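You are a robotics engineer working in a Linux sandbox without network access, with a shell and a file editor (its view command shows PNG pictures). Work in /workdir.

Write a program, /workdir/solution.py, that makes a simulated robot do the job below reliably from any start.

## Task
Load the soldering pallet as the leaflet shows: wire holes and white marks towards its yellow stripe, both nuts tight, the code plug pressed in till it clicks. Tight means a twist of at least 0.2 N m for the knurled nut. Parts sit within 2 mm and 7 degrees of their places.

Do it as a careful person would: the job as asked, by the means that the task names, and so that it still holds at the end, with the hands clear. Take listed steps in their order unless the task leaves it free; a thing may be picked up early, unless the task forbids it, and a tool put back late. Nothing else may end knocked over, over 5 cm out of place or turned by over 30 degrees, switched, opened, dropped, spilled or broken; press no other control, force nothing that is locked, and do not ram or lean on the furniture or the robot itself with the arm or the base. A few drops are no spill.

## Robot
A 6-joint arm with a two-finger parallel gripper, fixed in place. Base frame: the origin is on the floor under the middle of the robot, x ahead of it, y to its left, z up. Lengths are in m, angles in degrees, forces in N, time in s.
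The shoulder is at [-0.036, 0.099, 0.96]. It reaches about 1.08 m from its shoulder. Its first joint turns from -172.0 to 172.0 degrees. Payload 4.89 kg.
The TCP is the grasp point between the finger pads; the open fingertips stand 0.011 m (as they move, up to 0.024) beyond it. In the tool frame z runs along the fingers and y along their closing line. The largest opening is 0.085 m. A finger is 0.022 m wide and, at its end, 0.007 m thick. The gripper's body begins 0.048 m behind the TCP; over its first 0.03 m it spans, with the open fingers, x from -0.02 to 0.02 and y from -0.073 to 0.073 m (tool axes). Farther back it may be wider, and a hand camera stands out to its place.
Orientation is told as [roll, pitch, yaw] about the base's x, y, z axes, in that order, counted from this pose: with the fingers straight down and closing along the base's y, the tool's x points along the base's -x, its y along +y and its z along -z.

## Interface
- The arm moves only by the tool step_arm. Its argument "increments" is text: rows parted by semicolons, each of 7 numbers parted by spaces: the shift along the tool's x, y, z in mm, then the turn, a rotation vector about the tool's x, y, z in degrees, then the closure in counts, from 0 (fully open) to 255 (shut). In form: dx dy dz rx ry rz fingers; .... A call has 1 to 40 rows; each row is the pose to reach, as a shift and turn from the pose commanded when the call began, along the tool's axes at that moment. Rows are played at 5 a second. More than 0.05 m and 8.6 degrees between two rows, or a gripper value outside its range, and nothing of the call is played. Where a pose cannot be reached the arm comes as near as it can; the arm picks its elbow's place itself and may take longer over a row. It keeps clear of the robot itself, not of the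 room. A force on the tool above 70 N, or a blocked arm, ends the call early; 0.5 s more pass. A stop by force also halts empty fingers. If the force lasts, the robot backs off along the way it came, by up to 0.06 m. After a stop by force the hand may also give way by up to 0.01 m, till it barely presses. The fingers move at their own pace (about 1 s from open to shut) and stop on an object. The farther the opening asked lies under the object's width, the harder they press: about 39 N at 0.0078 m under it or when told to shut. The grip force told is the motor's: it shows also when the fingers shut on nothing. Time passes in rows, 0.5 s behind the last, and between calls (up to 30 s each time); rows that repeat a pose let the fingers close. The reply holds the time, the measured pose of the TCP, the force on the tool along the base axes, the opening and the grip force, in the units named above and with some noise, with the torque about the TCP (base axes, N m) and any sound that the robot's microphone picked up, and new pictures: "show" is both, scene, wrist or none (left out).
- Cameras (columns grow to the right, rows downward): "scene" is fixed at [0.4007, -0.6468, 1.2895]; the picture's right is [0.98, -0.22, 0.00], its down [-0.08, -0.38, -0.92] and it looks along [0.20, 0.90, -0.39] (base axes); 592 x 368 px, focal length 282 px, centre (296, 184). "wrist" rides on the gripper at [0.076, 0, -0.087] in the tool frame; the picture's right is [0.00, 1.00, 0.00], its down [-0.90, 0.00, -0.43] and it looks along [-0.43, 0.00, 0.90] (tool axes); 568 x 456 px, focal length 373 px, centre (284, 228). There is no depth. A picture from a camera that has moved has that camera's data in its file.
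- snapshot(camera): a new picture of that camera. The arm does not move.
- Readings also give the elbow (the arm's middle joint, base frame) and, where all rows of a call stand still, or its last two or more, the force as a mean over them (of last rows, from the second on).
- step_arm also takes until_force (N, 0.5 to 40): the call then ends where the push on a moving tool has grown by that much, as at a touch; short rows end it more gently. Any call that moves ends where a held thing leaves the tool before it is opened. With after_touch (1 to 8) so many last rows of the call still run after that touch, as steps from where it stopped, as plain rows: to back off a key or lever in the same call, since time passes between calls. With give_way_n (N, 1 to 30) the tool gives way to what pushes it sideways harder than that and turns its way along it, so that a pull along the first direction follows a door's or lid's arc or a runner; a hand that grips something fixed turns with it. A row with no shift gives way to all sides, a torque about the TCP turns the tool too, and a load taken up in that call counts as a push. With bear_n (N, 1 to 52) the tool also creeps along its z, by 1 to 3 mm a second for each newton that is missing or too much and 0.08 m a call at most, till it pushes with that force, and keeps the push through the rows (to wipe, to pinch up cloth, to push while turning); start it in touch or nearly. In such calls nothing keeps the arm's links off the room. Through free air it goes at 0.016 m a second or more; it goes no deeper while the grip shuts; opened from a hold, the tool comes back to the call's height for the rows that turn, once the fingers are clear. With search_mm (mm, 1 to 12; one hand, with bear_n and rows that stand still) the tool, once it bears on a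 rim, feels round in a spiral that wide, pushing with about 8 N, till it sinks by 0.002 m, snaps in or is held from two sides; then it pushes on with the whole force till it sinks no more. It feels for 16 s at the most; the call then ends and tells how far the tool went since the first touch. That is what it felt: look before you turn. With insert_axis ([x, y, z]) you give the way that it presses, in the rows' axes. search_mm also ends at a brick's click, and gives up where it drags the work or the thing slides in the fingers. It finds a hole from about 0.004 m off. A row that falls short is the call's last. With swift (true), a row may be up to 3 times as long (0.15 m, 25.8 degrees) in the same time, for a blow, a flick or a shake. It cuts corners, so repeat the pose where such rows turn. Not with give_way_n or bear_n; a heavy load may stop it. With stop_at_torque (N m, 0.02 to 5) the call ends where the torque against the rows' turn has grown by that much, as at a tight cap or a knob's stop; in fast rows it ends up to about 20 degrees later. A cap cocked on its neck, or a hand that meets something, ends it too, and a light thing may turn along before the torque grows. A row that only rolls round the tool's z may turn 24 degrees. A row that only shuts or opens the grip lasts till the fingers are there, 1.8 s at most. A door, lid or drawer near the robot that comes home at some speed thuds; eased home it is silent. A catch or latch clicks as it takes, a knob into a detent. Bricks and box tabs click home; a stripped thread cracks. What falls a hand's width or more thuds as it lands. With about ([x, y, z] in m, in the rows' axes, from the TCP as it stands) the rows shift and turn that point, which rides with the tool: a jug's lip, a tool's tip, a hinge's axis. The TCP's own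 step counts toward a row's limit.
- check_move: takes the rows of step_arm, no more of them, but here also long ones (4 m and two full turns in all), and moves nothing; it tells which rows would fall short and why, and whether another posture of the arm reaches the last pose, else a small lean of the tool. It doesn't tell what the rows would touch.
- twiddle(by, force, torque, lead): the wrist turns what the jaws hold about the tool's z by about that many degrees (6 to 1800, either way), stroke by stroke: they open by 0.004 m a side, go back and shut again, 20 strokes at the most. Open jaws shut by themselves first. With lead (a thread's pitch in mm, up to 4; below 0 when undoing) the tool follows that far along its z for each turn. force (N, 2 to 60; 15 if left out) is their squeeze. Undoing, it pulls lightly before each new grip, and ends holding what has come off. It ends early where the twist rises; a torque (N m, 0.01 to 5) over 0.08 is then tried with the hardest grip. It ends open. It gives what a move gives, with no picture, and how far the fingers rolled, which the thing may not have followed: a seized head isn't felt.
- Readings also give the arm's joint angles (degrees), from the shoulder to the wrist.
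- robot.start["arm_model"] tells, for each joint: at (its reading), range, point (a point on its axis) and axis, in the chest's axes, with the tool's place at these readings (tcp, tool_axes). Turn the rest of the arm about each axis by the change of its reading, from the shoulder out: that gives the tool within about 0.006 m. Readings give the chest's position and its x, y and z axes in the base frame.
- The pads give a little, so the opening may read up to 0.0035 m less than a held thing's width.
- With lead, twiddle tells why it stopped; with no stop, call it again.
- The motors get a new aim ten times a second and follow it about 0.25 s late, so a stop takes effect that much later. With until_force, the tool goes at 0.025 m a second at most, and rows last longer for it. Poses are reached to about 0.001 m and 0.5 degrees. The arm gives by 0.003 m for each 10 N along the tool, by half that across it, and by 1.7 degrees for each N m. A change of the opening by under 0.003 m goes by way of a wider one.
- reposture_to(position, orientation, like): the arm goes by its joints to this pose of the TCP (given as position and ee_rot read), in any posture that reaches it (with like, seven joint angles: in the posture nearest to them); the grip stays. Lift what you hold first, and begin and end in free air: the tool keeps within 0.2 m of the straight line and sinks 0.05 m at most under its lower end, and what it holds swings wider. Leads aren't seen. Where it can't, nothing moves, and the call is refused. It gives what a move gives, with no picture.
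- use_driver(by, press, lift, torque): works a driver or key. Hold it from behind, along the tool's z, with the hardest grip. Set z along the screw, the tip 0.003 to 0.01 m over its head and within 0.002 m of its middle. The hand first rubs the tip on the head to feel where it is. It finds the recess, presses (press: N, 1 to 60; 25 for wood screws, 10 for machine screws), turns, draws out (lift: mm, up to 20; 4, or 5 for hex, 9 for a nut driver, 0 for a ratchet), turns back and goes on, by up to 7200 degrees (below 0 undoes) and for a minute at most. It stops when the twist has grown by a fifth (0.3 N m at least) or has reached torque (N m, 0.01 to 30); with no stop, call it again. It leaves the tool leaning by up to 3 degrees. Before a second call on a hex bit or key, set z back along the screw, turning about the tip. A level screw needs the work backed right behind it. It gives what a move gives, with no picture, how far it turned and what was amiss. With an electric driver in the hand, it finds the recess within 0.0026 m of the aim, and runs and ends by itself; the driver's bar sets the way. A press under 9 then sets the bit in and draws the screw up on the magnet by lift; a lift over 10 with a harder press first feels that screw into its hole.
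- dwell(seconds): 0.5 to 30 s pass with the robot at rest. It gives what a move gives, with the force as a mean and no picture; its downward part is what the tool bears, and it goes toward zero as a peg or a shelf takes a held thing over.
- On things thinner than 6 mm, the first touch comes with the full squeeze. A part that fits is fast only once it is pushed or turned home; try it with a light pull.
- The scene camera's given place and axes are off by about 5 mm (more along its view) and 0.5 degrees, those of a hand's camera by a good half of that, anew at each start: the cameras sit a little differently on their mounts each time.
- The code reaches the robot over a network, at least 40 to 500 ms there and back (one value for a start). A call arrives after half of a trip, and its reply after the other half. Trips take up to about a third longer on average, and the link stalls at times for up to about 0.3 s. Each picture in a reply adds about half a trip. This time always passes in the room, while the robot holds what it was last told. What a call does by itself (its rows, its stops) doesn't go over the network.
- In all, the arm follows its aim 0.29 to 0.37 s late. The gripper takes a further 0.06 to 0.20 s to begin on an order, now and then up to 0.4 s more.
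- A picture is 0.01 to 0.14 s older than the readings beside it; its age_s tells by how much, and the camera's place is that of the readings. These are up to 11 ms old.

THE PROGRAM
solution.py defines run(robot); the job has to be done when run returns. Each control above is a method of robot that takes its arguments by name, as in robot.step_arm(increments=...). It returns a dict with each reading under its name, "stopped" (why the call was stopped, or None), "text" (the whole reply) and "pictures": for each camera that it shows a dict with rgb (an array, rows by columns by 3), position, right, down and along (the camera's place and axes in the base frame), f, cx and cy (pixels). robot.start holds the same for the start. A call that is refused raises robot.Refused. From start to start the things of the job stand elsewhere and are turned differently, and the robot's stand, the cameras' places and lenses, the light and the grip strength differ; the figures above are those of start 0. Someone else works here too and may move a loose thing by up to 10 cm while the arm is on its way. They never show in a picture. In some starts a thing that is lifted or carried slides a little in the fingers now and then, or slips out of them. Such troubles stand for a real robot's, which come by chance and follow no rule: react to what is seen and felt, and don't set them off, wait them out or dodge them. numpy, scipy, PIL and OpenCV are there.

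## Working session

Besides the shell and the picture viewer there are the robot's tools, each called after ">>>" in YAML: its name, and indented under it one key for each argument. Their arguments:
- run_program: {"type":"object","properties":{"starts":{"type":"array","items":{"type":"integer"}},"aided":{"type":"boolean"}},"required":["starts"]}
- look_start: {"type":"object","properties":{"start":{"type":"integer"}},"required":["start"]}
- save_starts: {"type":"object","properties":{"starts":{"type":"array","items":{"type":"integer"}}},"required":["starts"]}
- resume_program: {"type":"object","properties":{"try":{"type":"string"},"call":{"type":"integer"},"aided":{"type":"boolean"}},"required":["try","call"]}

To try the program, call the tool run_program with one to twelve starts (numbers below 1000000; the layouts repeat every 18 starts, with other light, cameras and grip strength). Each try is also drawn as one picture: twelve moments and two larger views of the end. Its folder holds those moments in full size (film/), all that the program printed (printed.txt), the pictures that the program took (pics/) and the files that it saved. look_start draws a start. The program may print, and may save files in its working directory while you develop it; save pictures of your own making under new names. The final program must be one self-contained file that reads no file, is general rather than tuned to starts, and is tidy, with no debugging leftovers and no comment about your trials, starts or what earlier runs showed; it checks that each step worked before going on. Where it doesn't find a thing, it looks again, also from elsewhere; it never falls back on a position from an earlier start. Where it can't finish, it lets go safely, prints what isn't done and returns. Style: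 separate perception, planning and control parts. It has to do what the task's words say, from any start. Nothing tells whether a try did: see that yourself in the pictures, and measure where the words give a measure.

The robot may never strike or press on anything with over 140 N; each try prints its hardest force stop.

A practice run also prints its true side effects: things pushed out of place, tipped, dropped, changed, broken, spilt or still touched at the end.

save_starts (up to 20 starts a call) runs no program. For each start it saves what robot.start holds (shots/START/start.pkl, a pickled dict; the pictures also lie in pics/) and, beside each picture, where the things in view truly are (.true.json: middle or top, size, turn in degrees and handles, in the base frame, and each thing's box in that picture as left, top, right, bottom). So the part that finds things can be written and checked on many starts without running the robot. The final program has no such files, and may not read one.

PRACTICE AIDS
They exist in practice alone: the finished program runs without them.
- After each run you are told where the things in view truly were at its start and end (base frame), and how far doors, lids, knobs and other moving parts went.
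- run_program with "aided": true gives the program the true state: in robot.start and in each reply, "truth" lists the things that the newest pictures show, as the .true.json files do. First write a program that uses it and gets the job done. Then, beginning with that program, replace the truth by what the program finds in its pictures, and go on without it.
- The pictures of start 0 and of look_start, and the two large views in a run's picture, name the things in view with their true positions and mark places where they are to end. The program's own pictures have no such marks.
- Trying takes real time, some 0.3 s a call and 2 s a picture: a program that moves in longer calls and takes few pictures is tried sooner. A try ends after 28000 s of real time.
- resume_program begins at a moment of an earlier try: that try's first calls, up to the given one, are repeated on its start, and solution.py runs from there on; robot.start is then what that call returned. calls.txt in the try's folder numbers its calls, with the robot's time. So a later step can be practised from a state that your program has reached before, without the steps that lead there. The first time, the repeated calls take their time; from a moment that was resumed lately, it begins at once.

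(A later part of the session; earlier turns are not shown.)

```bash
cd /workdir; cat dev/src/80_job.py; cat dev/fault.py; cat dev/debug.py
```

```text
# ======================================================================================
# The job
# ======================================================================================

# The pallet is inspected after each stage, before the next one covers it.
STAGES = (TERMINAL_PLACES + RELAY_PLACES, BOARD_PLACES, (BAR_PLACE,), NUT_PLACES, (PLUG_PLACE,))
PALLET_VIEWS = ((0, 5), (90, 35), (0, 45), (-90, 35), (180, 15))    # headings and slants


class Job:
    """Goes through the leaflet's steps, and starts a step anew when it goes wrong."""

    def __init__(self, robot):
        self.scene = Scene()
        self.worker = Worker(robot, self.scene)
        self.sweeps = 0
        self.focus = None           # where the hand last worked
        self.uninspected = set()    # places that were worked at after their last inspection

    # ---- Looking the table over

    def find_pallet(self):
        """Looks from high up till the pallet is seen. Gives the view that shows it."""
        worker, scene, shape = self.worker, self.scene, self.scene.pallet_shape()
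        targets = [(0.6, 0.33), (0.6, 0.5), (0.6, 0.1), (0.5, 0.3), (0.6, -0.15), (0.7, 0.35)]
        for x, y in ([scene.pallet.pose[:2, 3]] if scene.pallet else []) + targets:
            view = worker.look(np.array([x, y, TABLE]), [unit([0.35, 0, -1])], 0.52)
            if not view:
                continue
            if not scene.pallet:
                worker.camera.balance(view.rgb)
            fit = find_standing(shape, Chart([view], (x - 0.35, y - 0.5), (x + 0.45, y + 0.55)))
            if fit and fit.score > 0.9:
                scene.pallet = scene.pallet or Thing(PALLET, fit.pose)
                scene.move_pallet(fit.pose)
                return view
        raise Setback("the pallet wasn't found")

    def view_pallet(self, angles):
        target, views = self.scene.pallet.pose[:3, 3] + 0.02 * Z, []
        for heading, slant in angles:
            ways = [looking(heading + aside, slant) for aside in (0, 15, -15)]
            views.append(self.worker.look(target, ways, 0.24, costs=[0, 60, 60]))
        if not any(views):
            raise Setback("the pallet can't be looked at")
        return [view for view in views if view]

    def measure_pallet(self, views):
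        """Fits the pallet to views from all sides; that also shows how the camera is mounted."""
        scene, views = self.scene, views + self.view_pallet(PALLET_VIEWS)
        seeds = climb(PALLET, scene.pallet.pose[None], views, 3 * MM, 5, freedom=LEVEL)[0]
        scene.move_pallet(refine(PALLET, seeds[0], views, STANDING, reaches=(12, 8, 5, 3, 2),
                                 calibrate=True).pose)

    def sweep(self, offsets, middle):
        """Views of the table around a point; each sweep looks from other directions."""
        aside, views = (0.0, 0.4, -0.4)[self.sweeps % 3], []
        self.sweeps += 1
        for offset in offsets:
            target = np.r_[middle[:2] + offset, TABLE]
            ahead = 0.1 if target[0] < self.scene.pallet.pose[0, 3] else 0.33
            ways = unit([[ahead, aside, -1], [ahead + 0.25, aside / 2, -1]])
            views.append(self.worker.look(target, ways, 0.36, above=10, costs=[0, 60]))
        return [view for view in views if view]

    def sweep_table(self):
        rows = np.linspace(0.27, -0.37, 5) if self.sweeps else np.linspace(0.22, -0.32, 4)
        offsets = [(-0.13, y) for y in rows] + [(0.05, y) for y in rows[::-1]]
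        return self.sweep(offsets, self.scene.pallet.pose[:3, 3])

    def sweep_around(self, point):
        return self.sweep([(-0.05, 0.07), (-0.05, -0.07), (0.05, -0.07), (0.05, 0.07)], point)

    def begin(self):
        """Finds the pallet, the leaflets behind it, and the things on the table."""
        arm, scene = self.worker.arm, self.scene
        arm.slide(shifted(arm.aim, max(TABLE + 0.36 - arm.aim[2, 3], 0) * Z), 0.04)
        overview = self.find_pallet()
        self.focus = middle = scene.pallet.pose[:3, 3]
        scene.leaflets = [find_leaflet([overview], middle)]
        views = self.sweep_table()
        self.measure_pallet(views + [overview])
        scene.leaflets = [find_leaflet(views + [overview], middle - y * Y) for y in (0, 0.5)]
        scene.take_stock(views)
        if any(scene.missing(shape) for shape in SIGNS):
            scene.take_stock(views + self.sweep_table(), anywhere=True)

    def examine(self, part):
        """Measures a part from close by."""
        worker, scene = self.worker, self.scene
        self.focus = part.centre
        views = worker.look_around(part, 3)
        fit, lead = identify(part, views, scene.screens(part))
        for _ in range(3):
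            if not fit or lead > 0.1:
                break
            part.pose = fit.pose
            views = worker.look_around(part, 1, views, slant=45)
            fit, lead = identify(part, views, scene.screens(part))
        if not fit:
            scene.discard(part)
            raise Setback(f"the {part.shape.name} is not where it was thought to be")
        part.pose, part.merit = fit.pose, max(part.merit, fit.merit)

    def inspect(self, places):
        """Looks at the pallet from three sides. Parts that don't sit right count as loose again."""
        scene, views = self.scene, self.view_pallet(PALLET_VIEWS[1:4])
        self.worker.follow_pallet(views)
        for place in places:
            part = scene.loaded[place]
            fit = seen_in_place(place, scene.pallet, views, scene.screens(part))
            scene.unload(place)
            if fit:
                part.pose = fit.pose
                scene.load(place, part)
            self.uninspected.discard(place)

    # ---- Loading

    def next_part(self, place):
        """A loose part for the place: one that lies there already, else the least covered."""
        scene = self.scene
        for part in scene.parts(place.shape):
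            if self.worker.planner.failures_at(part) >= 3 and part.doubtful:
                scene.discard(part)
        for _ in range(3):
            if scene.parts(place.shape):
                there = scene.lying_in(place)
                return min(scene.parts(place.shape), key=lambda part: (
                    part not in there, len(scene.lying_on(part)), -part.merit))
            scene.take_stock(self.sweep_table(), anywhere=True)
            scene.decoys.clear()
        raise Setback(f"no {place.shape.name} was found")

    def plan_aside(self, part):
        others = self.scene.without(part)
        return self.worker.planner.aside(part, others, self.scene.table.free_surfaces(others))

    def move_aside(self, part, plan):
        if not plan:
            raise Setback(f"the fingers can't get at the {part.shape.name}")
        self.worker.pick_up(part, plan)
        part = self.worker.set_down(plan.end, plan.end_play)
        self.focus = part.centre
        return part

    def load(self, place):
        """Brings a part into its place, setting it down between if it lies awkwardly."""
        worker, scene = self.worker, self.scene
        part = self.next_part(place)
        for moves in range(6):
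            self.examine(part)
            for some in scene.open_places(part.shape):
                if some.takes(part.pose, scene.pallet):
                    scene.load(some, part)
                    return
            in_the_way = [other for other in scene.lying_on(part) + scene.lying_in(place)
                          if other is not part]
            if in_the_way:
                self.examine(in_the_way[0])
                self.move_aside(in_the_way[0], self.plan_aside(in_the_way[0]))
                continue
            plan = worker.planner.direct(part, place, scene.pallet, scene.without(part))
            detour = self.plan_aside(part) if not plan or plan.cost > 3 else None
            if not plan or detour and detour.cost + 1 + moves < plan.cost:
                part = self.move_aside(part, detour)
                continue
            worker.pick_up(part, plan)
            self.focus = place.on(scene.pallet)[:3, 3]
            self.uninspected.add(place)
            part = worker.fit(place)
            scene.load(place, part)
            if not part.fast and not seen_in_place(place, scene.pallet, [worker.view()], scene.screens(part)):
                self.inspect([place])
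            return
        raise Setback(f"the {place.shape.name} can't be brought into its place")

    def tighten_nuts(self):
        """Tightens one nut, then the other, and then the first once more."""
        worker, scene = self.worker, self.scene
        self.uninspected.update(NUT_PLACES)
        for place in NUT_PLACES:
            if scene.height_over(place) > 2.5 * MM:
                worker.reach_nut(scene.loaded[place])
                worker.run_down(scene.loaded[place], place.on(scene.pallet))
                worker.rise()
        for place in (NUT_PLACES[1], *NUT_PLACES):
            self.focus = scene.loaded[place].centre
            worker.tighten(scene.loaded[place], place.on(scene.pallet))
        for place in NUT_PLACES:
            scene.loaded[place].fast = True

    def press_plug(self):
        """Presses a plug home that stands in its socket and has not clicked yet."""
        plug = self.scene.loaded[PLUG_PLACE]
        self.uninspected.add(PLUG_PLACE)
        self.focus = plug.centre
        plug.fast = self.worker.press_home(plug, PLUG_PLACE.on(self.scene.pallet))
        if not plug.fast:
            raise Setback("the plug doesn't click")

    # ---- Going on after a setback

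    def free_hand(self):
        """Takes the hand up, and sets down what it holds."""
        worker, scene = self.worker, self.scene
        if worker.held and not worker.holding():
            self.focus, worker.held = worker.arm.pose[:3, 3], None
        if not worker.held:
            return worker.rise()
        worker.lift()
        part, grip, plan = worker.carried(), inverse(worker.held.pose), worker.plan
        up = min(part.shape.rests, key=lambda up: angle(up, -grip[:3, 2]))
        berth = worker.planner.berth(part, grip, plan.width, up, scene.things,
                                     scene.table.free_surfaces(scene.things))
        self.focus = worker.set_down(*(berth or (plan.start, plan.play))).centre

    def recover(self):
        """Frees the hand, and looks what has changed."""
        scene = self.scene
        self.free_hand()
        if scene.table:
            self.worker.follow_pallet([self.find_pallet()] + self.view_pallet(PALLET_VIEWS[1:2]))
            scene.take_stock(self.sweep_around(self.focus))
            self.uninspected.update(scene.exposed_near(self.focus))

    def next_step(self):
        """The first step that is still to be done, or None."""
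        loaded = self.scene.loaded
        if not self.scene.table:
            return self.begin
        for places in STAGES:
            for place in places:
                if place not in loaded:
                    return partial(self.load, place)
            if self.uninspected.intersection(places):
                return partial(self.inspect, self.uninspected.intersection(places))
            if any(place.shape.round and not loaded[place].fast for place in places):
                return self.tighten_nuts if places is NUT_PLACES else self.press_plug
        return None

    def work(self):
        """Takes step after step, till the job is done or too many have gone wrong in a row."""
        setbacks = 0
        for _ in range(90):
            try:
                if setbacks:
                    self.recover()
                step = self.next_step()
                if not step:
                    return
                step()
                setbacks = 0
            except Setback as setback:
                print(f"Setback: {setback}.")
                setbacks += 1
                if setbacks > 8:
                    return

    def left_to_do(self):
        loaded = self.scene.loaded
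        left = [f"a {place.shape.name} is not in its place" for place in PLACES if place not in loaded]
        left += ["a nut is not tight" if part.shape is NUT else "the plug has not clicked"
                 for part in loaded.values() if part.shape.round and not part.fast]
        return left

    def run(self):
        try:
            self.work()
        finally:
            for _ in range(2):
                with suppress(Setback):
                    self.free_hand()
                    break
            left = self.left_to_do()
            print(f"Not done: {'; '.join(left)}." if left else "The pallet is loaded.")


def run(robot):
    Job(robot).run()


# ---- dev only: fault injection
import zlib as _z
_FA={}
def _setup(robot):
    rng=np.random.default_rng(_z.crc32(np.ascontiguousarray(robot.start['pictures']['wrist']['rgb']).tobytes()))
    counts={TERMINAL:3,RELAY:3,BOARD:3,BAR:1,NUT:2,PLUG:1}; shapes=list(counts)
    _FA.update(rng=rng,drops={(shapes[i],int(rng.integers(counts[shapes[i]]))) for i in rng.permutation(6)[:3]},seen={},shift=int(rng.integers(1,13)),n=0)
    _say('FAULTS',[(s.name,i) for s,i in _FA['drops']],_FA['shift']); _CAP[0]=2900
def _fault(w,place):
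    rng=_FA['rng']; k=_FA['seen'].get(place.shape,0); _FA['seen'][place.shape]=k+1; _FA['n']+=1
    if (place.shape,k) in _FA['drops']:
        twin=inverse(w.plan.pallet)@w.plan.end; high=max(place.entry+.02,CRUISE+.02-w.plan.end[2,3])
        rows=w.route(w.tool_for(w.scene.pallet.pose@twin,high))
        if rows is not None:
            d=distance(rows,rows[-1]); far=rng.choice([0.0,0.03,0.06]); w.arm.play(rows[:int(np.argmax(d<=far+1e-6))+1])
            o=w.arm.opening; w.arm.set_opening(w.plan.width+.012); w.arm.set_opening(o); _say('FAULT dropped',place.shape.name,far)
    elif _FA['n']>=_FA['shift']>0:
        _FA['shift']=0; size=rng.choice([.012,.03,.07]); T=w.scene.pallet.pose
        by=size*turn(Z,rng.uniform(0,360))@X; spin=rng.uniform(-1,1)*size*150
        w.scene.move_pallet(shifted(turned(T,turn(Z,spin),T[:3,3]),by)); _say('FAULT pallet belief',_mm(by),'%.1f'%spin)
_wrap(Worker,'bring_to',None,_fault)
_print0=print
def print(*a):
    if 'Setback' in str(a[0]): _say('!!',*a)
    else: _print0(*a)


# ---- dev only: logging
import pickle as _pk, time as _time, traceback as _tb, resource as _rs, sys as _sys
_LOG={'views':[],'calls':[]}; _CAP=[2400]; _F=[None]; _PROOF=[False]
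_TN={'clamp bar':'clamp bar','board':'relay board','knurled nut':'knurled nut','screw terminal':'screw terminal','relay':'cube relay','code plug':'code plug','pallet':'soldering pallet'}
_J=[None]; _print=print
def _say(*a): _print('%6.0f'%_J[0].worker.arm.reply['clock'],*a,flush=True,file=_F[0])
def print(*a): _say('!!',*a); _print('%.0f'%_J[0].worker.arm.reply['clock'],*[str(x)[:150] for x in a])
def _mm(v): return '(%s)'%' '.join('%.1f'%(x*1000) for x in v)
def _rv(T): return '[%s]'%' '.join('%.1f'%x for x in Rotation.from_matrix(T[:3,:3]).as_rotvec(degrees=True))
def _truth(shape,T):
    ts=[t for t in (_J[0].worker.arm.reply.get('truth') or []) if t['name']==_TN.get(shape.name)]
    if not ts: return ''
    c=apply(T,shape.middle); t=min(ts,key=lambda t:np.linalg.norm(c-t['centre']))
    return ' true:%s tilt %s/%.0f yaw %s/%.1f'%(_mm(c-t['centre']),t.get('tilt'),angle(T[:3,2],Z),t.get('yaw'),np.degrees(np.arctan2(T[1,0],T[0,0])))
def _wrap(owner,name,after=None,before=None):
    f=getattr(owner,name) if not isinstance(owner,dict) else owner[name]
    def g(*a,**k):
        if before: before(*a,**k)
        r=f(*a,**k)
        if after: after(r,*a,**k)
        return r
    if isinstance(owner,dict): owner[name]=g
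    else: setattr(owner,name,g)
def _view(r,w):
    p=dict(w.arm.reply['pictures']['wrist']); p.pop('rgb'); r.n=len(_LOG['views'])
    _LOG['views'].append(_pk.dumps(dict(pic=p,call=len(_LOG['calls']),tool=r.tool,gap=r.gap,mount=w.camera.mount.copy(),gains=w.camera.gains,light=w.camera.table_light,truth=w.arm.reply.get('truth'),held=w.held and (w.held.shape.name,w.held.pose.copy()),things=[(t.shape.name,t.pose.copy()) for t in w.scene.things],clock=w.arm.reply['clock'])))
_wrap(Worker,'view',_view)
G=globals()
def _setup(robot): pass
_wrap(G,'identify',lambda r,t,v,s:_say('identify',t.shape.name,'v%s'%[x.n for x in v],'lead %.2f'%r[1],*(('e%.2f a%.2f'%(r[0].edges,r[0].area),'at',_mm(apply(r[0].pose,t.shape.middle)-_J[0].scene.pallet.pose[:3,3]),'tilt %.0f'%angle(r[0].pose[:3,2],Z),_truth(t.shape,r[0].pose)) if r[0] else ('NONE',_truth(t.shape,t.pose)))))
_wrap(G,'find_in_hand',lambda r,h,v:_say(' in hand v%d e%.2f a%.2f moved'%(v.n,r.edges,r.area),_mm(apply(r.pose,h.shape.middle)-h.centre),_rv(r.pose@inverse(h.pose)),'gap %.1f'%(v.gap*1000),_truth(h.shape,v.tool@r.pose)))
def _plan(w,part,p):
    _say(' pick','D' if p.pallet is not None else 'A%.0f'%angle(p.end[:3,2],Z),'SKIM'*bool(p.skims),'c%.1f w%.0f tip%s tilt %.0f>%.0f play %.0f/%.0f'%(p.cost,p.width*1000,_mm(apply(p.grip,fingertip(p.width)*Z)),angle((p.start@p.grip)[:3,2],-Z),angle((p.end@p.grip)[:3,2],-Z),p.play*1000,p.end_play*1000))
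_wrap(Worker,'pick_up',lambda r,w,part,p:_say(' lifted gap %.1f grip %.0f'%(w.arm.gap*1000,w.arm.reply['grip_force'])),_plan)
_SEAT=[None]
_wrap(Worker,'bring_to',lambda r,w,p:_SEAT.__setitem__(0,r))
def _state(w):
    s=''
    if w.held and _SEAT[0] is not None:
        D=inverse(_J[0].scene.pallet.pose)[:3,:3]; T=w.arm.pose@w.held.pose; s='off%s %s'%(_mm(D@(T-_SEAT[0])[:3,3]),_rv(pose(D)@T@inverse(_SEAT[0])@pose(D.T)))
    return s+' F%s gap %.1f'%(np.round(w.arm.reply['wrist_force'],1).tolist(),w.arm.gap*1000)
def _extra(t): return ' | '.join(l for l in t.split('\n') if l and not any(l.startswith(k) for k in ('clock','position','ee_rot','wrist_','finger_gap','grip_force','joint ang','elbow','chest','mean force','truth','joints allow','stopped')))[:200]
_wrap(Worker,'bring_to',lambda r,w,p:_say(' over',_state(w)))
_wrap(Arm,'feel',lambda r,a,*x,**k:r and _say('  touch',_sys._getframe(2).f_code.co_name,_state(_J[0].worker),'short %.1f'%(distance(a.pose,x[0])*1000),'' if 'changed by as much' in str(a.reply['stopped']) else a.reply['stopped']))
_wrap(Arm,'bear',lambda r,a,*x,**k:_say('  bear',x,_state(_J[0].worker),str(a.reply['stopped'])[:14],_extra(a.reply['text'])))
_wrap(Arm,'ease_off',lambda r,a:_say('  eased',_state(_J[0].worker)))
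def _nuts(w):
    if 'truth' not in w.arm.robot.start: return
    keep=w.arm.reply; w.view(); ts=w.arm.reply.get('truth') or []; w.arm.reply=keep
    _say('   truth',[(t['name'][-3:],round(t['centre'][1],3),t['foot_top_z'][0],t['yaw'],t['tilt']) for t in ts if t['name'] in('knurled nut','clamp bar') and t['centre'][2]>.772])
_wrap(Arm,'spin',lambda r,a,*x,**k:k and _say('  spin',['%.0f'%v for v in x],k['stop_at_torque'],'rolled %.0f z %.1f roll %.0f'%(r,(a.pose[2,3]-TABLE)*1000,a.roll),_state(_J[0].worker),'T %.2f grip %.0f'%(a.reply['wrist_torque'][2],a.reply['grip_force']),str(a.reply['stopped'])[:34]))
_wrap(Worker,'screw',lambda r,w,*a:_nuts(w))
_wrap(Worker,'tighten',lambda r,w,*a:_nuts(w))
_wrap(Worker,'start_nut',lambda r,w,p,s:(_say('  started',r),_nuts(w)),lambda w,p,s:_nuts(w))
_wrap(Worker,'press_home',lambda r,w,p,s:_say('  press home',r))
_wrap(Worker,'let_go',lambda r,w,p:_SEAT.__setitem__(0,None),lambda w,p:_say(' let go',_state(w)))
_wrap(Worker,'pick_up',None,lambda w,*a:_SEAT.__setitem__(0,None))
_call0=Arm._call
class _Cap(BaseException): pass
def _call1(self,control,**k):
    if self.reply['clock']>_CAP[0]: raise _Cap()
    aim=self.aim.copy(); _call0(self,control,**k); r=self.reply
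    _LOG['calls'].append(_pk.dumps(dict(control=control,args=k,aim=aim,pose=self.pose,reply={a:b for a,b in r.items() if a not in('pictures','truth')})))
    for key in r:
        if key not in _KEYS and r[key] is not None and not key.startswith('stopped in row'): _say('  KEY',key,r[key])
    if r['stopped'] and not any(w in r['stopped'] for w in ('changed by as much','it sank and bears','the torque grew')): _say('  STOP',r['stopped'],np.round(r['wrist_force'],1).tolist())
_KEYS=['hardest press of base, trunk or arm so far','stops so far','stopped','text','clock','position','ee_rot','wrist_force','wrist_torque','finger_gap','grip_force','joint angles','elbow','chest position','chest axes','pictures','truth','mean force','fingers rolled','strokes',"joints allow a turn about the tool's z of",'the tool went since the first touch']
Arm._call=_call1
_mp=Scene.move_pallet
def _mp1(s,T):
    d=inverse(s.pallet.pose)@T
    if distance(d,pose())>.0003 or turn_between(d,pose())>.12: _say('  pallet moved',_mm(d[:3,3]),_rv(d))
    _mp(s,T)
Scene.move_pallet=_mp1
_wrap(Scene,'take_stock',lambda r,s,v,**k:_say('stock v%d-%d'%(v[0].n,v[-1].n),' '.join('%s:%.2f'%(t.shape.name.split()[-1],t.merit) for t in s.loose if t.shape in SIGNS),'missing',[sh.name for sh in SIGNS if s.missing(sh)]+[sh.name for sh in FURNISHINGS if not s.parts(sh)]))
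_wrap(G,'still_there',lambda r,t,v,s,*x:(not r or len(v)==1 and _LAST[0].score<1.1) and _say('  still there' if r else '  GONE',t.shape.name,[x.n for x in v],'e%.2f a%.2f view %.2f'%(_LAST[0].edges,_LAST[0].area,_LAST[0].in_view),_mm(apply(_LAST[0].pose,t.shape.middle)-t.centre),_truth(t.shape,t.pose)))
_ref=refine
def refine(shape,T,views,*a,**k):
    f=_ref(shape,T,views,*a,**k); _LAST[0]=f
    if _sys._getframe(1).f_code.co_name=='follow_pallet' and f.edges<.6: _say('  pallet e%.2f'%f.edges,[v.n for v in views])
    return f
_LAST=[None]
def _sip(r,place,pal,views,scr):
    f=r or _LAST[0]; T=place.on(pal)
    _say(' in place' if r else ' NOT in place',place.shape.name,'v%s'%[v.n for v in views],'e%.2f a%.2f w%.2f'%(f.edges,f.area,f.in_view),_mm((inverse(T)@f.pose)[:3,3]),_rv(inverse(T)@f.pose),_truth(place.shape,T))
_wrap(G,'seen_in_place',_sip)
def _proof(j):
    w=j.worker; a=w.arm
    for place in NUT_PLACES:
        if place not in j.scene.loaded: continue
        w.reach_nut(j.scene.loaded[place]); _nuts(w); a.set_opening(0); T=a.pose.copy(); t0=a.reply['wrist_torque'][2]
        a.play(a.aim@pose(turn(Z,np.arange(1,31)*.5)),stop_at_torque=.22)
        _say('   proof turned %.1f torque %.2f>%.2f grip %.0f'%(turn_between(T,a.pose),t0,a.reply['wrist_torque'][2],a.reply['grip_force']),a.reply['stopped'])
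        a.set_opening(.04); _nuts(w); w.rise()
def run(robot):
    t0=_time.process_time(); _F[0]=open('log.txt','w'); j=Job(robot); _J[0]=j; _setup(robot)
    try:
        j.run()
        if _PROOF[0]: _proof(j)
    except _Cap: print('CAP')
    except Exception: _say(_tb.format_exc()); _print(_tb.format_exc()[-600:])
    finally:
        _pk.dump({k:[_pk.loads(x) for x in v] for k,v in _LOG.items()},open('views.pkl','wb')); print('cpu %.0f s, %d views, %d MB'%(_time.process_time()-t0,len(_LOG['views']),_rs.getrusage(0).ru_maxrss//1024)); _F[0].close()
```

```bash
cd /workdir; cut -c1-210 runs/017_start78/log.txt
```

```text
     0 FAULTS [('board', 2), ('screw terminal', 1), ('relay', 2)] 5
    62   pallet moved (2.5 1.3 0.0) [-0.0 -0.0 -0.4]
    62 stock v1-8 bar:1.68 board:1.67 board:1.64 board:1.64 nut:1.77 nut:1.68 terminal:1.97 terminal:1.84 terminal:1.75 relay:1.59 relay:1.28 relay:1.24 plug:1.38 missing []
   110 identify screw terminal v[14, 15, 16] lead 0.36 e0.87 a0.93 at (-203.9 215.8 10.9) tilt 0  true:(-0.1 -0.3 -0.1) tilt 0/0 yaw -97.0/-96.7
   110  pick D  c1.3 w12 tip(0.0 0.0 8.3) tilt 0>0 play 7/4
   131  lifted gap 12.4 grip 28
   135  in hand v18 e0.45 a0.88 moved (-0.0 -0.0 0.0) [-0.0 0.0 -0.0] gap 12.4  true:(-0.2 0.1 0.2) tilt 0/0 yaw -91.0/-90.4
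   140  in hand v19 e0.91 a0.91 moved (-0.0 -0.1 0.2) [-0.0 -0.0 -0.0] gap 12.4  true:(-0.2 0.1 -0.3) tilt 0/0 yaw -90.0/-90.3
   144  over off(0.0 -0.4 8.8) [-0.0 0.2 0.2] F[-0.1, 0.2, -0.4] gap 12.4
   146   touch touch_down off(0.2 0.6 4.2) [0.1 0.2 0.2] F[-0.2, 0.6, -0.4] gap 12.4 short 7.3 
   148   bear (8,) off(0.2 0.7 -0.7) [0.1 0.0 0.2] F[-2.6, -0.6, 10.3] gap 12.4 None 
   151   eased off(0.0 0.6 -0.5) [0.1 0.2 0.3] F[0.0, 0.0, 0.8] gap 12.4
   151  let go off(0.0 0.6 -0.5) [0.1 0.2 0.3] F[0.0, 0.0, 0.8] gap 12.4
   156  in place screw terminal v[20] e0.73 a0.96 w0.92 (0.4 0.3 -0.0) [0.0 -0.0 2.4]  true:(-0.1 -0.0 -0.0) tilt 0/0 yaw -90.0/-90.0
   174 identify screw terminal v[21, 22, 23] lead 0.22 e0.77 a0.83 at (-89.0 92.9 11.0) tilt 0  true:(-0.2 -0.1 -0.0) tilt 0/0 yaw 76.0/76.0
   174  pick D  c1.5 w12 tip(0.0 0.0 8.3) tilt 0>0 play 4/4
   196  lifted gap 12.4 grip 24
   205 FAULT dropped screw terminal 0.03
   208 !! Setback: the screw terminal has slipped out of the fingers.
   216   pallet moved (-0.2 0.3 -0.0) [0.0 0.0 -0.1]
   235 stock v28-31 bar:1.68 board:1.67 board:1.64 board:1.64 nut:1.77 nut:1.68 terminal:1.75 relay:1.59 relay:1.28 relay:1.24 plug:1.38 terminal:1.86 missing []
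   254 identify screw terminal v[32, 33, 34] lead 0.15 e0.85 a0.82 at (-69.8 47.4 6.0) tilt 90  true:(0.2 -0.5 0.0) tilt 90/90 yaw 170.0/170.3
   254 !! Setback: the fingers can't get at the screw terminal.
   267   pallet moved (-0.3 -0.2 -0.0) [0.0 0.0 0.0]
   273   pallet moved (0.3 -0.1 -0.0) [-0.0 -0.0 0.0]
   308 stock v37-40 bar:1.68 board:1.67 board:1.64 board:1.64 nut:1.77 nut:1.68 terminal:1.75 relay:1.59 relay:1.28 relay:1.24 plug:1.38 terminal:1.86 missing []
   325 identify screw terminal v[41, 42, 43] lead 0.15 e0.84 a0.80 at (-69.7 47.3 6.1) tilt 90  true:(-0.0 -0.5 0.1) tilt 90/90 yaw 170.0/170.1
   325 !! Setback: the fingers can't get at the screw terminal.
   333   pallet moved (0.2 -0.4 0.0) [0.0 0.0 -0.0]
   339   pallet moved (0.0 0.6 -0.0) [0.0 -0.0 -0.0]
   354 stock v46-49 bar:1.68 board:1.67 board:1.64 board:1.64 nut:1.77 nut:1.68 terminal:1.75 relay:1.59 relay:1.28 relay:1.24 plug:1.38 terminal:1.86 missing []
   371 identify screw terminal v[50, 51, 52] lead 0.20 e0.81 a0.80 at (-69.7 47.5 6.4) tilt 90  true:(0.2 -0.6 0.4) tilt 90/90 yaw 170.0/170.3
   371 !! Setback: the fingers can't get at the screw terminal.
   404 stock v55-58 bar:1.68 board:1.67 board:1.64 board:1.64 nut:1.77 nut:1.68 terminal:1.75 relay:1.59 relay:1.28 relay:1.24 plug:1.38 terminal:1.86 missing []
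   419 identify screw terminal v[59, 60, 61] lead 0.15 e0.87 a0.80 at (-69.9 47.7 6.1) tilt 90  true:(0.0 -0.5 0.1) tilt 90/90 yaw 170.0/169.9
   419 !! Setback: the fingers can't get at the screw terminal.
   471 stock v64-67 bar:1.68 board:1.67 board:1.64 board:1.64 nut:1.77 nut:1.68 terminal:1.75 relay:1.59 relay:1.28 relay:1.24 plug:1.38 terminal:1.86 missing []
   487 identify screw terminal v[68, 69, 70] lead 0.17 e0.85 a0.78 at (-69.9 47.6 6.2) tilt 90  true:(-0.0 -0.4 0.2) tilt 90/90 yaw 170.0/169.9
   487 !! Setback: the fingers can't get at the screw terminal.
   516 stock v73-76 bar:1.68 board:1.67 board:1.64 board:1.64 nut:1.77 nut:1.68 terminal:1.75 relay:1.59 relay:1.28 relay:1.24 plug:1.38 terminal:1.86 missing []
   533 identify screw terminal v[77, 78, 79] lead 0.21 e0.79 a0.79 at (-69.9 47.6 6.2) tilt 90  true:(-0.1 -0.6 0.2) tilt 90/90 yaw 170.0/169.7
   533 !! Setback: the fingers can't get at the screw terminal.
   545   pallet moved (-0.7 -0.1 0.0) [0.0 0.0 0.1]
   551   pallet moved (0.2 0.3 -0.0) [0.0 -0.0 -0.0]
   565 stock v82-85 bar:1.68 board:1.67 board:1.64 board:1.64 nut:1.77 nut:1.68 terminal:1.75 relay:1.59 relay:1.28 relay:1.24 plug:1.38 terminal:1.86 missing []
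   581 identify screw terminal v[86, 87, 88] lead 0.13 e0.84 a0.78 at (-70.1 47.3 6.0) tilt 90  true:(-0.1 -0.4 0.0) tilt 90/90 yaw 170.0/170.0
   581 !! Setback: the fingers can't get at the screw terminal.
   591   pallet moved (0.8 -0.2 0.0) [0.0 0.0 -0.0]
   636 stock v91-94 bar:1.68 board:1.67 board:1.64 board:1.64 nut:1.77 nut:1.68 terminal:1.75 relay:1.59 relay:1.28 relay:1.24 plug:1.38 terminal:1.86 missing []
   654 identify screw terminal v[95, 96, 97] lead 0.17 e0.85 a0.80 at (-70.0 47.8 6.2) tilt 90  true:(-0.0 -0.7 0.2) tilt 90/90 yaw 170.0/170.3
   654 !! Setback: the fingers can't get at the screw terminal.
   658 !! Not done: a screw terminal is not in its place; a screw terminal is not in its place; a relay is not in its place; a relay is not in its place; a relay is not in its place; a board is not in its place
   658 !! cpu 97 s, 98 views, 212 MB
```

```bash
cd /workdir; grep -n "FAULT\|!!" runs/017_start85/log.txt | cut -c1-200; echo; tail -75 runs/017_start85/log.txt | cut -c1-200
```

```text
1:     0 FAULTS [('knurled nut', 1), ('relay', 2), ('code plug', 0)] 6
62:   439 FAULT dropped relay 0.06
63:   442 !! Setback: the relay has slipped out of the fingers.
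76:   556 FAULT pallet belief (-50.4 -48.6 0.0) -6.7
80:   562 !! Setback: the pallet is no longer where it was.
165:  1058 FAULT dropped knurled nut 0.06
166:  1061 !! Setback: the knurled nut has slipped out of the fingers.
217:  1429 FAULT dropped code plug 0.03
218:  1430 !! Setback: the code plug has slipped out of the fingers.
224:  1481 !! Setback: the fingers can't get at the code plug.
228:  1550 !! Setback: the fingers can't get at the code plug.
232:  1615 !! Setback: the fingers can't get at the code plug.
241:  1698 !! Setback: the fingers can't get at the code plug.
249:  1802 !! Setback: the fingers met something on the way to the code plug.
255:  1846 !! Setback: the fingers can't get at the code plug.
260:  1916 !! Setback: the fingers can't get at the code plug.
264:  1987 !! Setback: the fingers can't get at the code plug.
273:  2085 !! Setback: the fingers met something on the way to the code plug.
282:  2161 !! Setback: the fingers met something on the way to the code plug.
289:  2208 !! Setback: the fingers can't get at the code plug.
294:  2276 !! Setback: the fingers can't get at the code plug.
301:  2350 !! Setback: the fingers can't get at the code plug.
306:  2419 !! Setback: the fingers can't get at the code plug.
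311:  2488 !! Setback: the fingers can't get at the code plug.
316:  2563 !! Setback: the fingers can't get at the code plug.
322:  2647 !! Setback: the fingers can't get at the code plug.
326:  2712 !! Setback: the fingers can't get at the code plug.
331:  2778 !! Setback: the fingers can't get at the code plug.
336:  2852 !! Setback: the fingers can't get at the code plug.
339:  2903 !! CAP
340:  2903 !! cpu 660 s, 442 views, 220 MB

  2022   pallet moved (-0.1 -0.3 0.0) [-0.0 0.0 0.1]
  2033 stock v286-289 plug:1.66 missing []
  2046   pallet moved (-0.3 0.3 -0.0) [-0.0 -0.0 0.1]
  2046  in place knurled nut v[290, 291, 292] e0.94 a0.82 w0.58 (-0.6 -0.2 -0.4) [-0.5 0.8 -6.4]  true:(-0.2 -0.3 -0.0) tilt 0/0 yaw -59.0/-90.0
  2055 identify code plug v[293, 294, 295] lead 0.11 e0.72 a0.78 at (19.6 -126.5 27.7) tilt 90  true:(1.3 -0.8 0.7) tilt 90/90 yaw -130.0/49.3
  2055  pick A95  c13.5 w15 tip(-1.6 0.0 14.1) tilt 30>25 play 4/7
  2085   touch reach_down  F[-0.5, -0.4, -0.1] gap 23.3 short 10.9 
  2085 !! Setback: the fingers met something on the way to the code plug.
  2091   pallet moved (-0.0 0.4 -0.0) [0.0 0.0 -0.0]
  2106 stock v299-302 plug:1.66 missing []
  2117   pallet moved (-0.3 -0.2 -0.0) [-0.0 0.0 0.0]
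  2117  in place knurled nut v[303, 304, 305] e0.90 a0.82 w0.58 (-0.3 -0.0 -0.8) [-0.5 1.2 -5.7]  true:(-0.4 -0.0 -0.1) tilt 0/0 yaw -59.0/-90.0
  2127 identify code plug v[306, 307, 308] lead 0.07 e0.76 a0.78 at (19.4 -126.6 27.6) tilt 90  true:(1.0 -0.6 0.6) tilt 90/90 yaw -130.0/49.2
  2130 identify code plug v[306, 307, 308, 309] lead 0.19 e0.73 a0.78 at (19.4 -126.6 27.6) tilt 90  true:(1.1 -0.6 0.6) tilt 90/90 yaw -130.0/-130.9
  2130  pick A95  c14.9 w15 tip(-1.6 0.0 14.1) tilt 30>25 play 4/7
  2161   touch reach_down  F[0.7, -0.5, -0.1] gap 22.4 short 11.9 
  2161 !! Setback: the fingers met something on the way to the code plug.
  2167   pallet moved (0.8 -0.0 0.0) [0.0 0.0 -0.2]
  2172   pallet moved (-0.0 -0.4 0.0) [-0.0 -0.0 0.0]
  2185 stock v313-316 plug:1.66 missing []
  2199   pallet moved (-0.6 0.0 0.0) [-0.0 -0.0 -0.0]
  2199  in place knurled nut v[317, 318, 319] e0.89 a0.82 w0.58 (-0.7 -0.3 -0.4) [-0.4 0.7 -8.5]  true:(-0.3 -0.2 -0.0) tilt 0/0 yaw -60.0/-90.3
  2208 identify code plug v[320, 321, 322] lead 0.11 e0.75 a0.77 at (18.6 -126.3 27.3) tilt 90  true:(0.9 -0.5 0.3) tilt 90/90 yaw -130.0/-131.4
  2208 !! Setback: the fingers can't get at the code plug.
  2238   pallet moved (0.2 -0.2 -0.0) [0.0 0.0 0.0]
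  2254 stock v325-328 plug:1.66 missing []
  2267  in place knurled nut v[329, 330, 331] e0.91 a0.82 w0.58 (-0.5 -0.1 -0.5) [-0.6 0.7 -9.4]  true:(-0.2 -0.2 -0.0) tilt 0/0 yaw -60.0/-90.3
  2276 identify code plug v[332, 333, 334] lead 0.18 e0.76 a0.79 at (18.6 -126.4 27.3) tilt 90  true:(0.9 -0.7 0.3) tilt 90/90 yaw -130.0/49.0
  2276 !! Setback: the fingers can't get at the code plug.
  2309   pallet moved (0.0 -0.4 0.0) [-0.0 -0.0 -0.1]
  2319 stock v337-340 plug:1.66 missing []
  2330  in place knurled nut v[341, 342, 343] e0.94 a0.82 w0.58 (-0.5 -0.1 -0.4) [-0.2 0.8 -10.3]  true:(-0.2 0.0 -0.0) tilt 0/0 yaw -60.0/-90.2
  2340 identify code plug v[344, 345, 346] lead 0.07 e0.70 a0.78 at (18.6 -126.5 27.4) tilt 90  true:(0.9 -0.5 0.4) tilt 90/90 yaw -130.0/49.0
  2343 identify code plug v[344, 345, 346, 347] lead 0.05 e0.69 a0.79 at (18.6 -126.5 27.5) tilt 90  true:(0.9 -0.5 0.5) tilt 90/90 yaw -130.0/49.2
  2350 identify code plug v[344, 345, 346, 347, 348] lead 0.10 e0.72 a0.74 at (18.6 -126.5 27.4) tilt 90  true:(0.9 -0.5 0.4) tilt 90/90 yaw -130.0/-130.8
  2350 !! Setback: the fingers can't get at the code plug.
  2395 stock v351-354 plug:1.66 missing []
  2410   pallet moved (0.3 -0.0 0.0) [-0.0 -0.0 -0.0]
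  2410  in place knurled nut v[355, 356, 357] e0.90 a0.83 w0.58 (-0.3 0.1 -0.6) [-0.2 0.8 -8.7]  true:(-0.2 -0.1 -0.0) tilt 0/0 yaw -60.0/-90.3
  2419 identify code plug v[358, 359, 360] lead 0.14 e0.73 a0.79 at (18.6 -126.3 27.7) tilt 90  true:(1.0 -0.4 0.7) tilt 90/90 yaw -130.0/-131.0
  2419 !! Setback: the fingers can't get at the code plug.
  2450   pallet moved (0.3 -0.3 0.0) [0.0 0.0 -0.0]
  2466 stock v363-366 plug:1.66 missing []
  2479  in place knurled nut v[367, 368, 369] e0.91 a0.82 w0.58 (-1.0 -0.5 0.1) [-0.7 0.8 -9.4]  true:(-0.4 -0.2 -0.0) tilt 0/0 yaw -60.0/-90.3
  2488 identify code plug v[370, 371, 372] lead 0.18 e0.75 a0.77 at (18.7 -126.5 27.7) tilt 90  true:(0.9 -0.6 0.7) tilt 90/90 yaw -130.0/48.8
  2488 !! Setback: the fingers can't get at the code plug.
  2534 stock v375-378 plug:1.66 missing []
  2546  in place knurled nut v[379, 380, 381] e0.91 a0.82 w0.58 (-0.4 -0.1 -0.5) [-0.3 0.9 -9.6]  true:(-0.2 -0.1 -0.0) tilt 0/0 yaw -60.0/-90.2
  2557 identify code plug v[382, 383, 384] lead 0.01 e0.71 a0.74 at (18.6 -126.5 27.7) tilt 90  true:(1.0 -0.6 0.7) tilt 90/90 yaw -130.0/48.4
  2563 identify code plug v[382, 383, 384, 385] lead 0.12 e0.73 a0.75 at (18.7 -126.5 27.7) tilt 90  true:(1.1 -0.6 0.7) tilt 90/90 yaw -130.0/-131.3
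  2563 !! Setback: the fingers can't get at the code plug.
  2612 stock v388-391 plug:1.66 missing []
  2627  in place knurled nut v[392, 393, 394] e0.87 a0.83 w0.58 (-0.5 0.0 -0.6) [-0.3 0.9 -17.9]  true:(-0.3 -0.1 -0.0) tilt 0/0 yaw -60.0/-90.2
  2636 identify code plug v[395, 396, 397] lead 0.09 e0.76 a0.78 at (18.6 -126.4 27.3) tilt 90  true:(0.8 -0.6 0.3) tilt 90/90 yaw -130.0/-130.9
  2640 identify code plug v[395, 396, 397, 398] lead 0.04 e0.75 a0.78 at (18.6 -126.4 27.3) tilt 90  true:(0.9 -0.6 0.3) tilt 90/90 yaw -130.0/49.2
  2647 identify code plug v[395, 396, 397, 398, 399] lead 0.12 e0.73 a0.74 at (18.6 -126.5 27.3) tilt 90  true:(0.8 -0.7 0.3) tilt 90/90 yaw -130.0/-130.7
  2647 !! Setback: the fingers can't get at the code plug.
  2690 stock v402-405 plug:1.66 missing []
  2702  in place knurled nut v[406, 407, 408] e0.89 a0.84 w0.58 (-0.3 0.1 -0.7) [0.0 0.9 -7.8]  true:(-0.4 -0.4 -0.0) tilt 0/0 yaw -60.0/-90.3
  2712 identify code plug v[409, 410, 411] lead 0.13 e0.69 a0.77 at (18.7 -126.3 27.7) tilt 90  true:(0.9 -0.7 0.7) tilt 90/90 yaw -130.0/49.0
  2712 !! Setback: the fingers can't get at the code plug.
  2741   pallet moved (-0.3 -0.0 0.0) [-0.0 0.0 0.0]
  2757 stock v414-417 plug:1.66 missing []
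  2768  in place knurled nut v[418, 419, 420] e0.92 a0.82 w0.58 (-0.5 -0.0 -0.4) [-0.3 1.0 -7.8]  true:(-0.3 -0.2 -0.0) tilt 0/0 yaw -60.0/-90.3
  2778 identify code plug v[421, 422, 423] lead 0.16 e0.74 a0.78 at (18.6 -126.2 27.5) tilt 90  true:(0.9 -0.4 0.5) tilt 90/90 yaw -130.0/48.8
  2778 !! Setback: the fingers can't get at the code plug.
  2814   pallet moved (0.0 -0.3 0.0) [-0.0 -0.0 0.1]
  2828 stock v426-429 plug:1.66 missing []
  2842  in place knurled nut v[430, 431, 432] e0.93 a0.82 w0.58 (-0.9 -0.4 -0.4) [-0.6 1.1 -6.2]  true:(-0.4 -0.3 -0.0) tilt 0/0 yaw -60.0/-90.2
  2852 identify code plug v[433, 434, 435] lead 0.12 e0.76 a0.78 at (18.7 -126.2 27.4) tilt 90  true:(0.9 -0.5 0.4) tilt 90/90 yaw -130.0/-131.3
  2852 !! Setback: the fingers can't get at the code plug.
  2883   pallet moved (-0.7 0.2 0.0) [0.0 0.0 0.0]
  2900 stock v438-441 plug:1.66 missing []
  2903 !! CAP
  2903 !! cpu 660 s, 442 views, 220 MB
```

```bash
cd /workdir; grep -n "FAULT\|!!" runs/017_start94/log.txt | cut -c1-200; echo; sed -n '215,275p' runs/017_start94/log.txt | cut -c1-200
```

```text
1:     0 FAULTS [('screw terminal', 2), ('code plug', 0), ('relay', 1)] 10
26:   232 FAULT dropped screw terminal 0.0
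27:   235 !! Setback: the screw terminal has slipped out of the fingers.
57:   471 FAULT dropped relay 0.03
58:   474 !! Setback: the relay has slipped out of the fingers.
105:   776 FAULT pallet belief (-11.8 -2.1 0.0) -1.8
109:   779 !! Setback: the pallet is no longer where it was.
208:  1435 FAULT dropped code plug 0.03
209:  1437 !! Setback: the code plug has slipped out of the fingers.
214:  1488 !! Setback: the fingers can't get at the code plug.
218:  1556 !! Setback: the fingers can't get at the code plug.
223:  1621 !! Setback: the fingers can't get at the code plug.
229:  1684 !! Setback: the fingers can't get at the code plug.
234:  1757 !! Setback: the fingers can't get at the code plug.
241:  1826 !! Setback: the fingers can't get at the code plug.
247:  1894 !! Setback: the fingers can't get at the code plug.
251:  1968 !! Setback: the fingers can't get at the code plug.
257:  2037 !! Setback: the fingers can't get at the code plug.
263:  2103 !! Setback: the fingers can't get at the code plug.
268:  2175 !! Setback: the fingers can't get at the code plug.
274:  2244 !! Setback: the fingers can't get at the code plug.
280:  2307 !! Setback: the fingers can't get at the code plug.
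286:  2378 !! Setback: the fingers can't get at the code plug.
290:  2449 !! Setback: the fingers can't get at the code plug.
297:  2514 !! Setback: the fingers can't get at the code plug.
303:  2584 !! Setback: the fingers can't get at the code plug.
308:  2655 !! Setback: the fingers can't get at the code plug.
314:  2724 !! Setback: the fingers can't get at the code plug.
321:  2795 !! Setback: the fingers can't get at the code plug.
326:  2864 !! Setback: the fingers can't get at the code plug.
327:  2901 !! CAP
328:  2901 !! cpu 563 s, 432 views, 231 MB

  1528 stock v191-194 plug:1.62 missing []
  1542  in place knurled nut v[195, 196, 197] e0.84 a0.81 w0.58 (-0.2 0.1 -0.7) [0.6 0.8 -12.4]  true:(-0.4 -0.2 -0.0) tilt 0/0 yaw 135.0/-90.4
  1556 identify code plug v[198, 199, 200] lead 0.30 e0.69 a0.77 at (23.4 -164.9 7.8) tilt 90  true:(0.8 -0.1 -0.2) tilt 90/90 yaw -90.0/-89.7
  1556 !! Setback: the fingers can't get at the code plug.
  1576   pallet moved (-0.4 0.2 0.0) [0.0 0.0 -0.0]
  1594 stock v203-206 plug:1.62 missing []
  1607  in place knurled nut v[207, 208, 209] e0.85 a0.80 w0.58 (0.1 0.3 -1.0) [0.8 0.2 2.9]  true:(-0.4 -0.1 -0.1) tilt 0/0 yaw 135.0/-90.4
  1621 identify code plug v[210, 211, 212] lead 0.25 e0.66 a0.79 at (23.2 -165.2 7.9) tilt 90  true:(0.6 -0.4 -0.1) tilt 90/90 yaw -90.0/90.2
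  1621 !! Setback: the fingers can't get at the code plug.
  1642   pallet moved (0.2 0.4 0.0) [-0.0 0.0 0.1]
  1658 stock v215-218 plug:1.62 missing []
  1670   pallet moved (-0.3 -0.1 0.0) [-0.0 -0.0 -0.0]
  1670  in place knurled nut v[219, 220, 221] e0.89 a0.82 w0.58 (0.0 0.4 -0.9) [0.9 1.3 -2.9]  true:(-0.3 -0.1 -0.0) tilt 0/0 yaw 135.0/-90.4
  1684 identify code plug v[222, 223, 224] lead 0.31 e0.72 a0.77 at (23.0 -165.0 8.2) tilt 90  true:(0.6 -0.1 0.2) tilt 90/90 yaw -90.0/-89.9
  1684 !! Setback: the fingers can't get at the code plug.
  1708   pallet moved (-0.4 0.0 -0.0) [0.0 0.0 0.0]
  1728 stock v227-230 plug:1.62 missing []
  1743  in place knurled nut v[231, 232, 233] e0.83 a0.80 w0.58 (-0.3 0.2 -0.9) [1.0 1.1 2.9]  true:(-0.4 0.0 -0.0) tilt 0/0 yaw 135.0/-90.4
  1757 identify code plug v[234, 235, 236] lead 0.22 e0.70 a0.74 at (23.2 -165.3 7.7) tilt 90  true:(0.7 -0.3 -0.3) tilt 90/90 yaw -90.0/-89.9
  1757 !! Setback: the fingers can't get at the code plug.
  1781   pallet moved (0.5 0.3 0.0) [0.0 0.0 0.0]
  1786   pallet moved (0.1 -0.6 0.0) [-0.0 -0.0 0.0]
  1798 stock v239-242 plug:1.62 missing []
  1812   pallet moved (-0.5 0.4 0.0) [-0.0 -0.0 0.0]
  1812  in place knurled nut v[243, 244, 245] e0.86 a0.81 w0.58 (-0.3 0.3 -0.6) [0.8 1.3 3.1]  true:(-0.1 -0.0 -0.0) tilt 0/0 yaw 135.0/-90.4
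  1826 identify code plug v[246, 247, 248] lead 0.24 e0.71 a0.78 at (22.9 -165.0 8.0) tilt 90  true:(0.6 -0.1 -0.0) tilt 90/90 yaw -90.0/90.2
  1826 !! Setback: the fingers can't get at the code plug.
  1851   pallet moved (-0.4 -0.3 -0.0) [0.0 0.0 -0.0]
  1868 stock v251-254 plug:1.62 missing []
  1880   pallet moved (0.4 -0.0 0.0) [-0.0 -0.0 0.0]
  1880  in place knurled nut v[255, 256, 257] e0.85 a0.82 w0.58 (-0.3 0.0 -0.6) [0.4 1.0 -9.2]  true:(-0.3 -0.1 -0.0) tilt 0/0 yaw 135.0/-90.4
  1894 identify code plug v[258, 259, 260] lead 0.27 e0.69 a0.79 at (23.1 -165.1 7.7) tilt 90  true:(0.6 -0.2 -0.3) tilt 90/90 yaw -90.0/90.1
  1894 !! Setback: the fingers can't get at the code plug.
  1939 stock v263-266 plug:1.62 missing []
  1954  in place knurled nut v[267, 268, 269] e0.89 a0.82 w0.58 (-0.3 0.2 -0.8) [1.0 1.3 4.0]  true:(-0.3 -0.2 -0.1) tilt 0/0 yaw 135.0/-90.4
  1968 identify code plug v[270, 271, 272] lead 0.31 e0.73 a0.77 at (23.3 -164.8 8.0) tilt 90  true:(0.8 -0.1 -0.0) tilt 90/90 yaw -90.0/-89.8
  1968 !! Setback: the fingers can't get at the code plug.
  1992   pallet moved (-0.3 -0.1 0.0) [0.0 0.0 -0.0]
  2010 stock v275-278 plug:1.62 missing []
  2023   pallet moved (0.2 0.2 0.0) [-0.0 -0.0 0.0]
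  2023  in place knurled nut v[279, 280, 281] e0.83 a0.81 w0.58 (-0.3 0.4 -0.7) [1.1 1.7 9.5]  true:(-0.1 -0.2 -0.0) tilt 0/0 yaw 135.0/-90.4
  2037 identify code plug v[282, 283, 284] lead 0.24 e0.71 a0.77 at (23.0 -165.0 7.6) tilt 90  true:(0.7 -0.2 -0.4) tilt 90/90 yaw -90.0/-89.8
  2037 !! Setback: the fingers can't get at the code plug.
  2060   pallet moved (-0.3 0.2 0.0) [0.0 0.0 -0.0]
  2065   pallet moved (0.0 -0.4 0.0) [-0.0 -0.0 0.0]
  2077 stock v287-290 plug:1.62 missing []
  2089  in place knurled nut v[291, 292, 293] e0.88 a0.80 w0.58 (-0.6 0.1 -0.5) [1.0 1.8 -3.2]  true:(-0.3 -0.0 -0.0) tilt 0/0 yaw 135.0/-90.4
  2103 identify code plug v[294, 295, 296] lead 0.35 e0.74 a0.77 at (23.1 -165.3 7.5) tilt 90  true:(0.6 -0.4 -0.5) tilt 90/90 yaw -90.0/-89.8
  2103 !! Setback: the fingers can't get at the code plug.
  2146 stock v299-302 plug:1.62 missing []
  2161   pallet moved (0.3 -0.1 0.0) [-0.0 0.0 -0.0]
  2161  in place knurled nut v[303, 304, 305] e0.83 a0.81 w0.58 (-0.4 0.3 -0.6) [1.3 1.9 1.1]  true:(-0.4 -0.1 -0.0) tilt 0/0 yaw 135.0/-90.4
  2175 identify code plug v[306, 307, 308] lead 0.26 e0.71 a0.80 at (23.3 -165.2 7.5) tilt 89  true:(0.8 -0.3 -0.5) tilt 90/89 yaw -90.0/84.2
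  2175 !! Setback: the fingers can't get at the code plug.
  2199   pallet moved (0.3 0.5 -0.0) [0.0 -0.0 0.0]
  2205   pallet moved (0.0 -0.3 0.0) [0.0 -0.0 -0.0]
  2217 stock v311-314 plug:1.62 missing []
  2230  in place knurled nut v[315, 316, 317] e0.86 a0.82 w0.58 (-0.2 0.3 -1.1) [0.9 1.2 1.7]  true:(-0.3 -0.3 -0.1) tilt 0/0 yaw 135.0/-90.4
  2244 identify code plug v[318, 319, 320] lead 0.28 e0.67 a0.79 at (23.1 -164.9 7.8) tilt 90  true:(0.7 -0.3 -0.2) tilt 90/90 yaw -90.0/90.1
  2244 !! Setback: the fingers can't get at the code plug.
  2264   pallet moved (-0.7 -0.3 0.0) [-0.0 0.0 -0.0]
```

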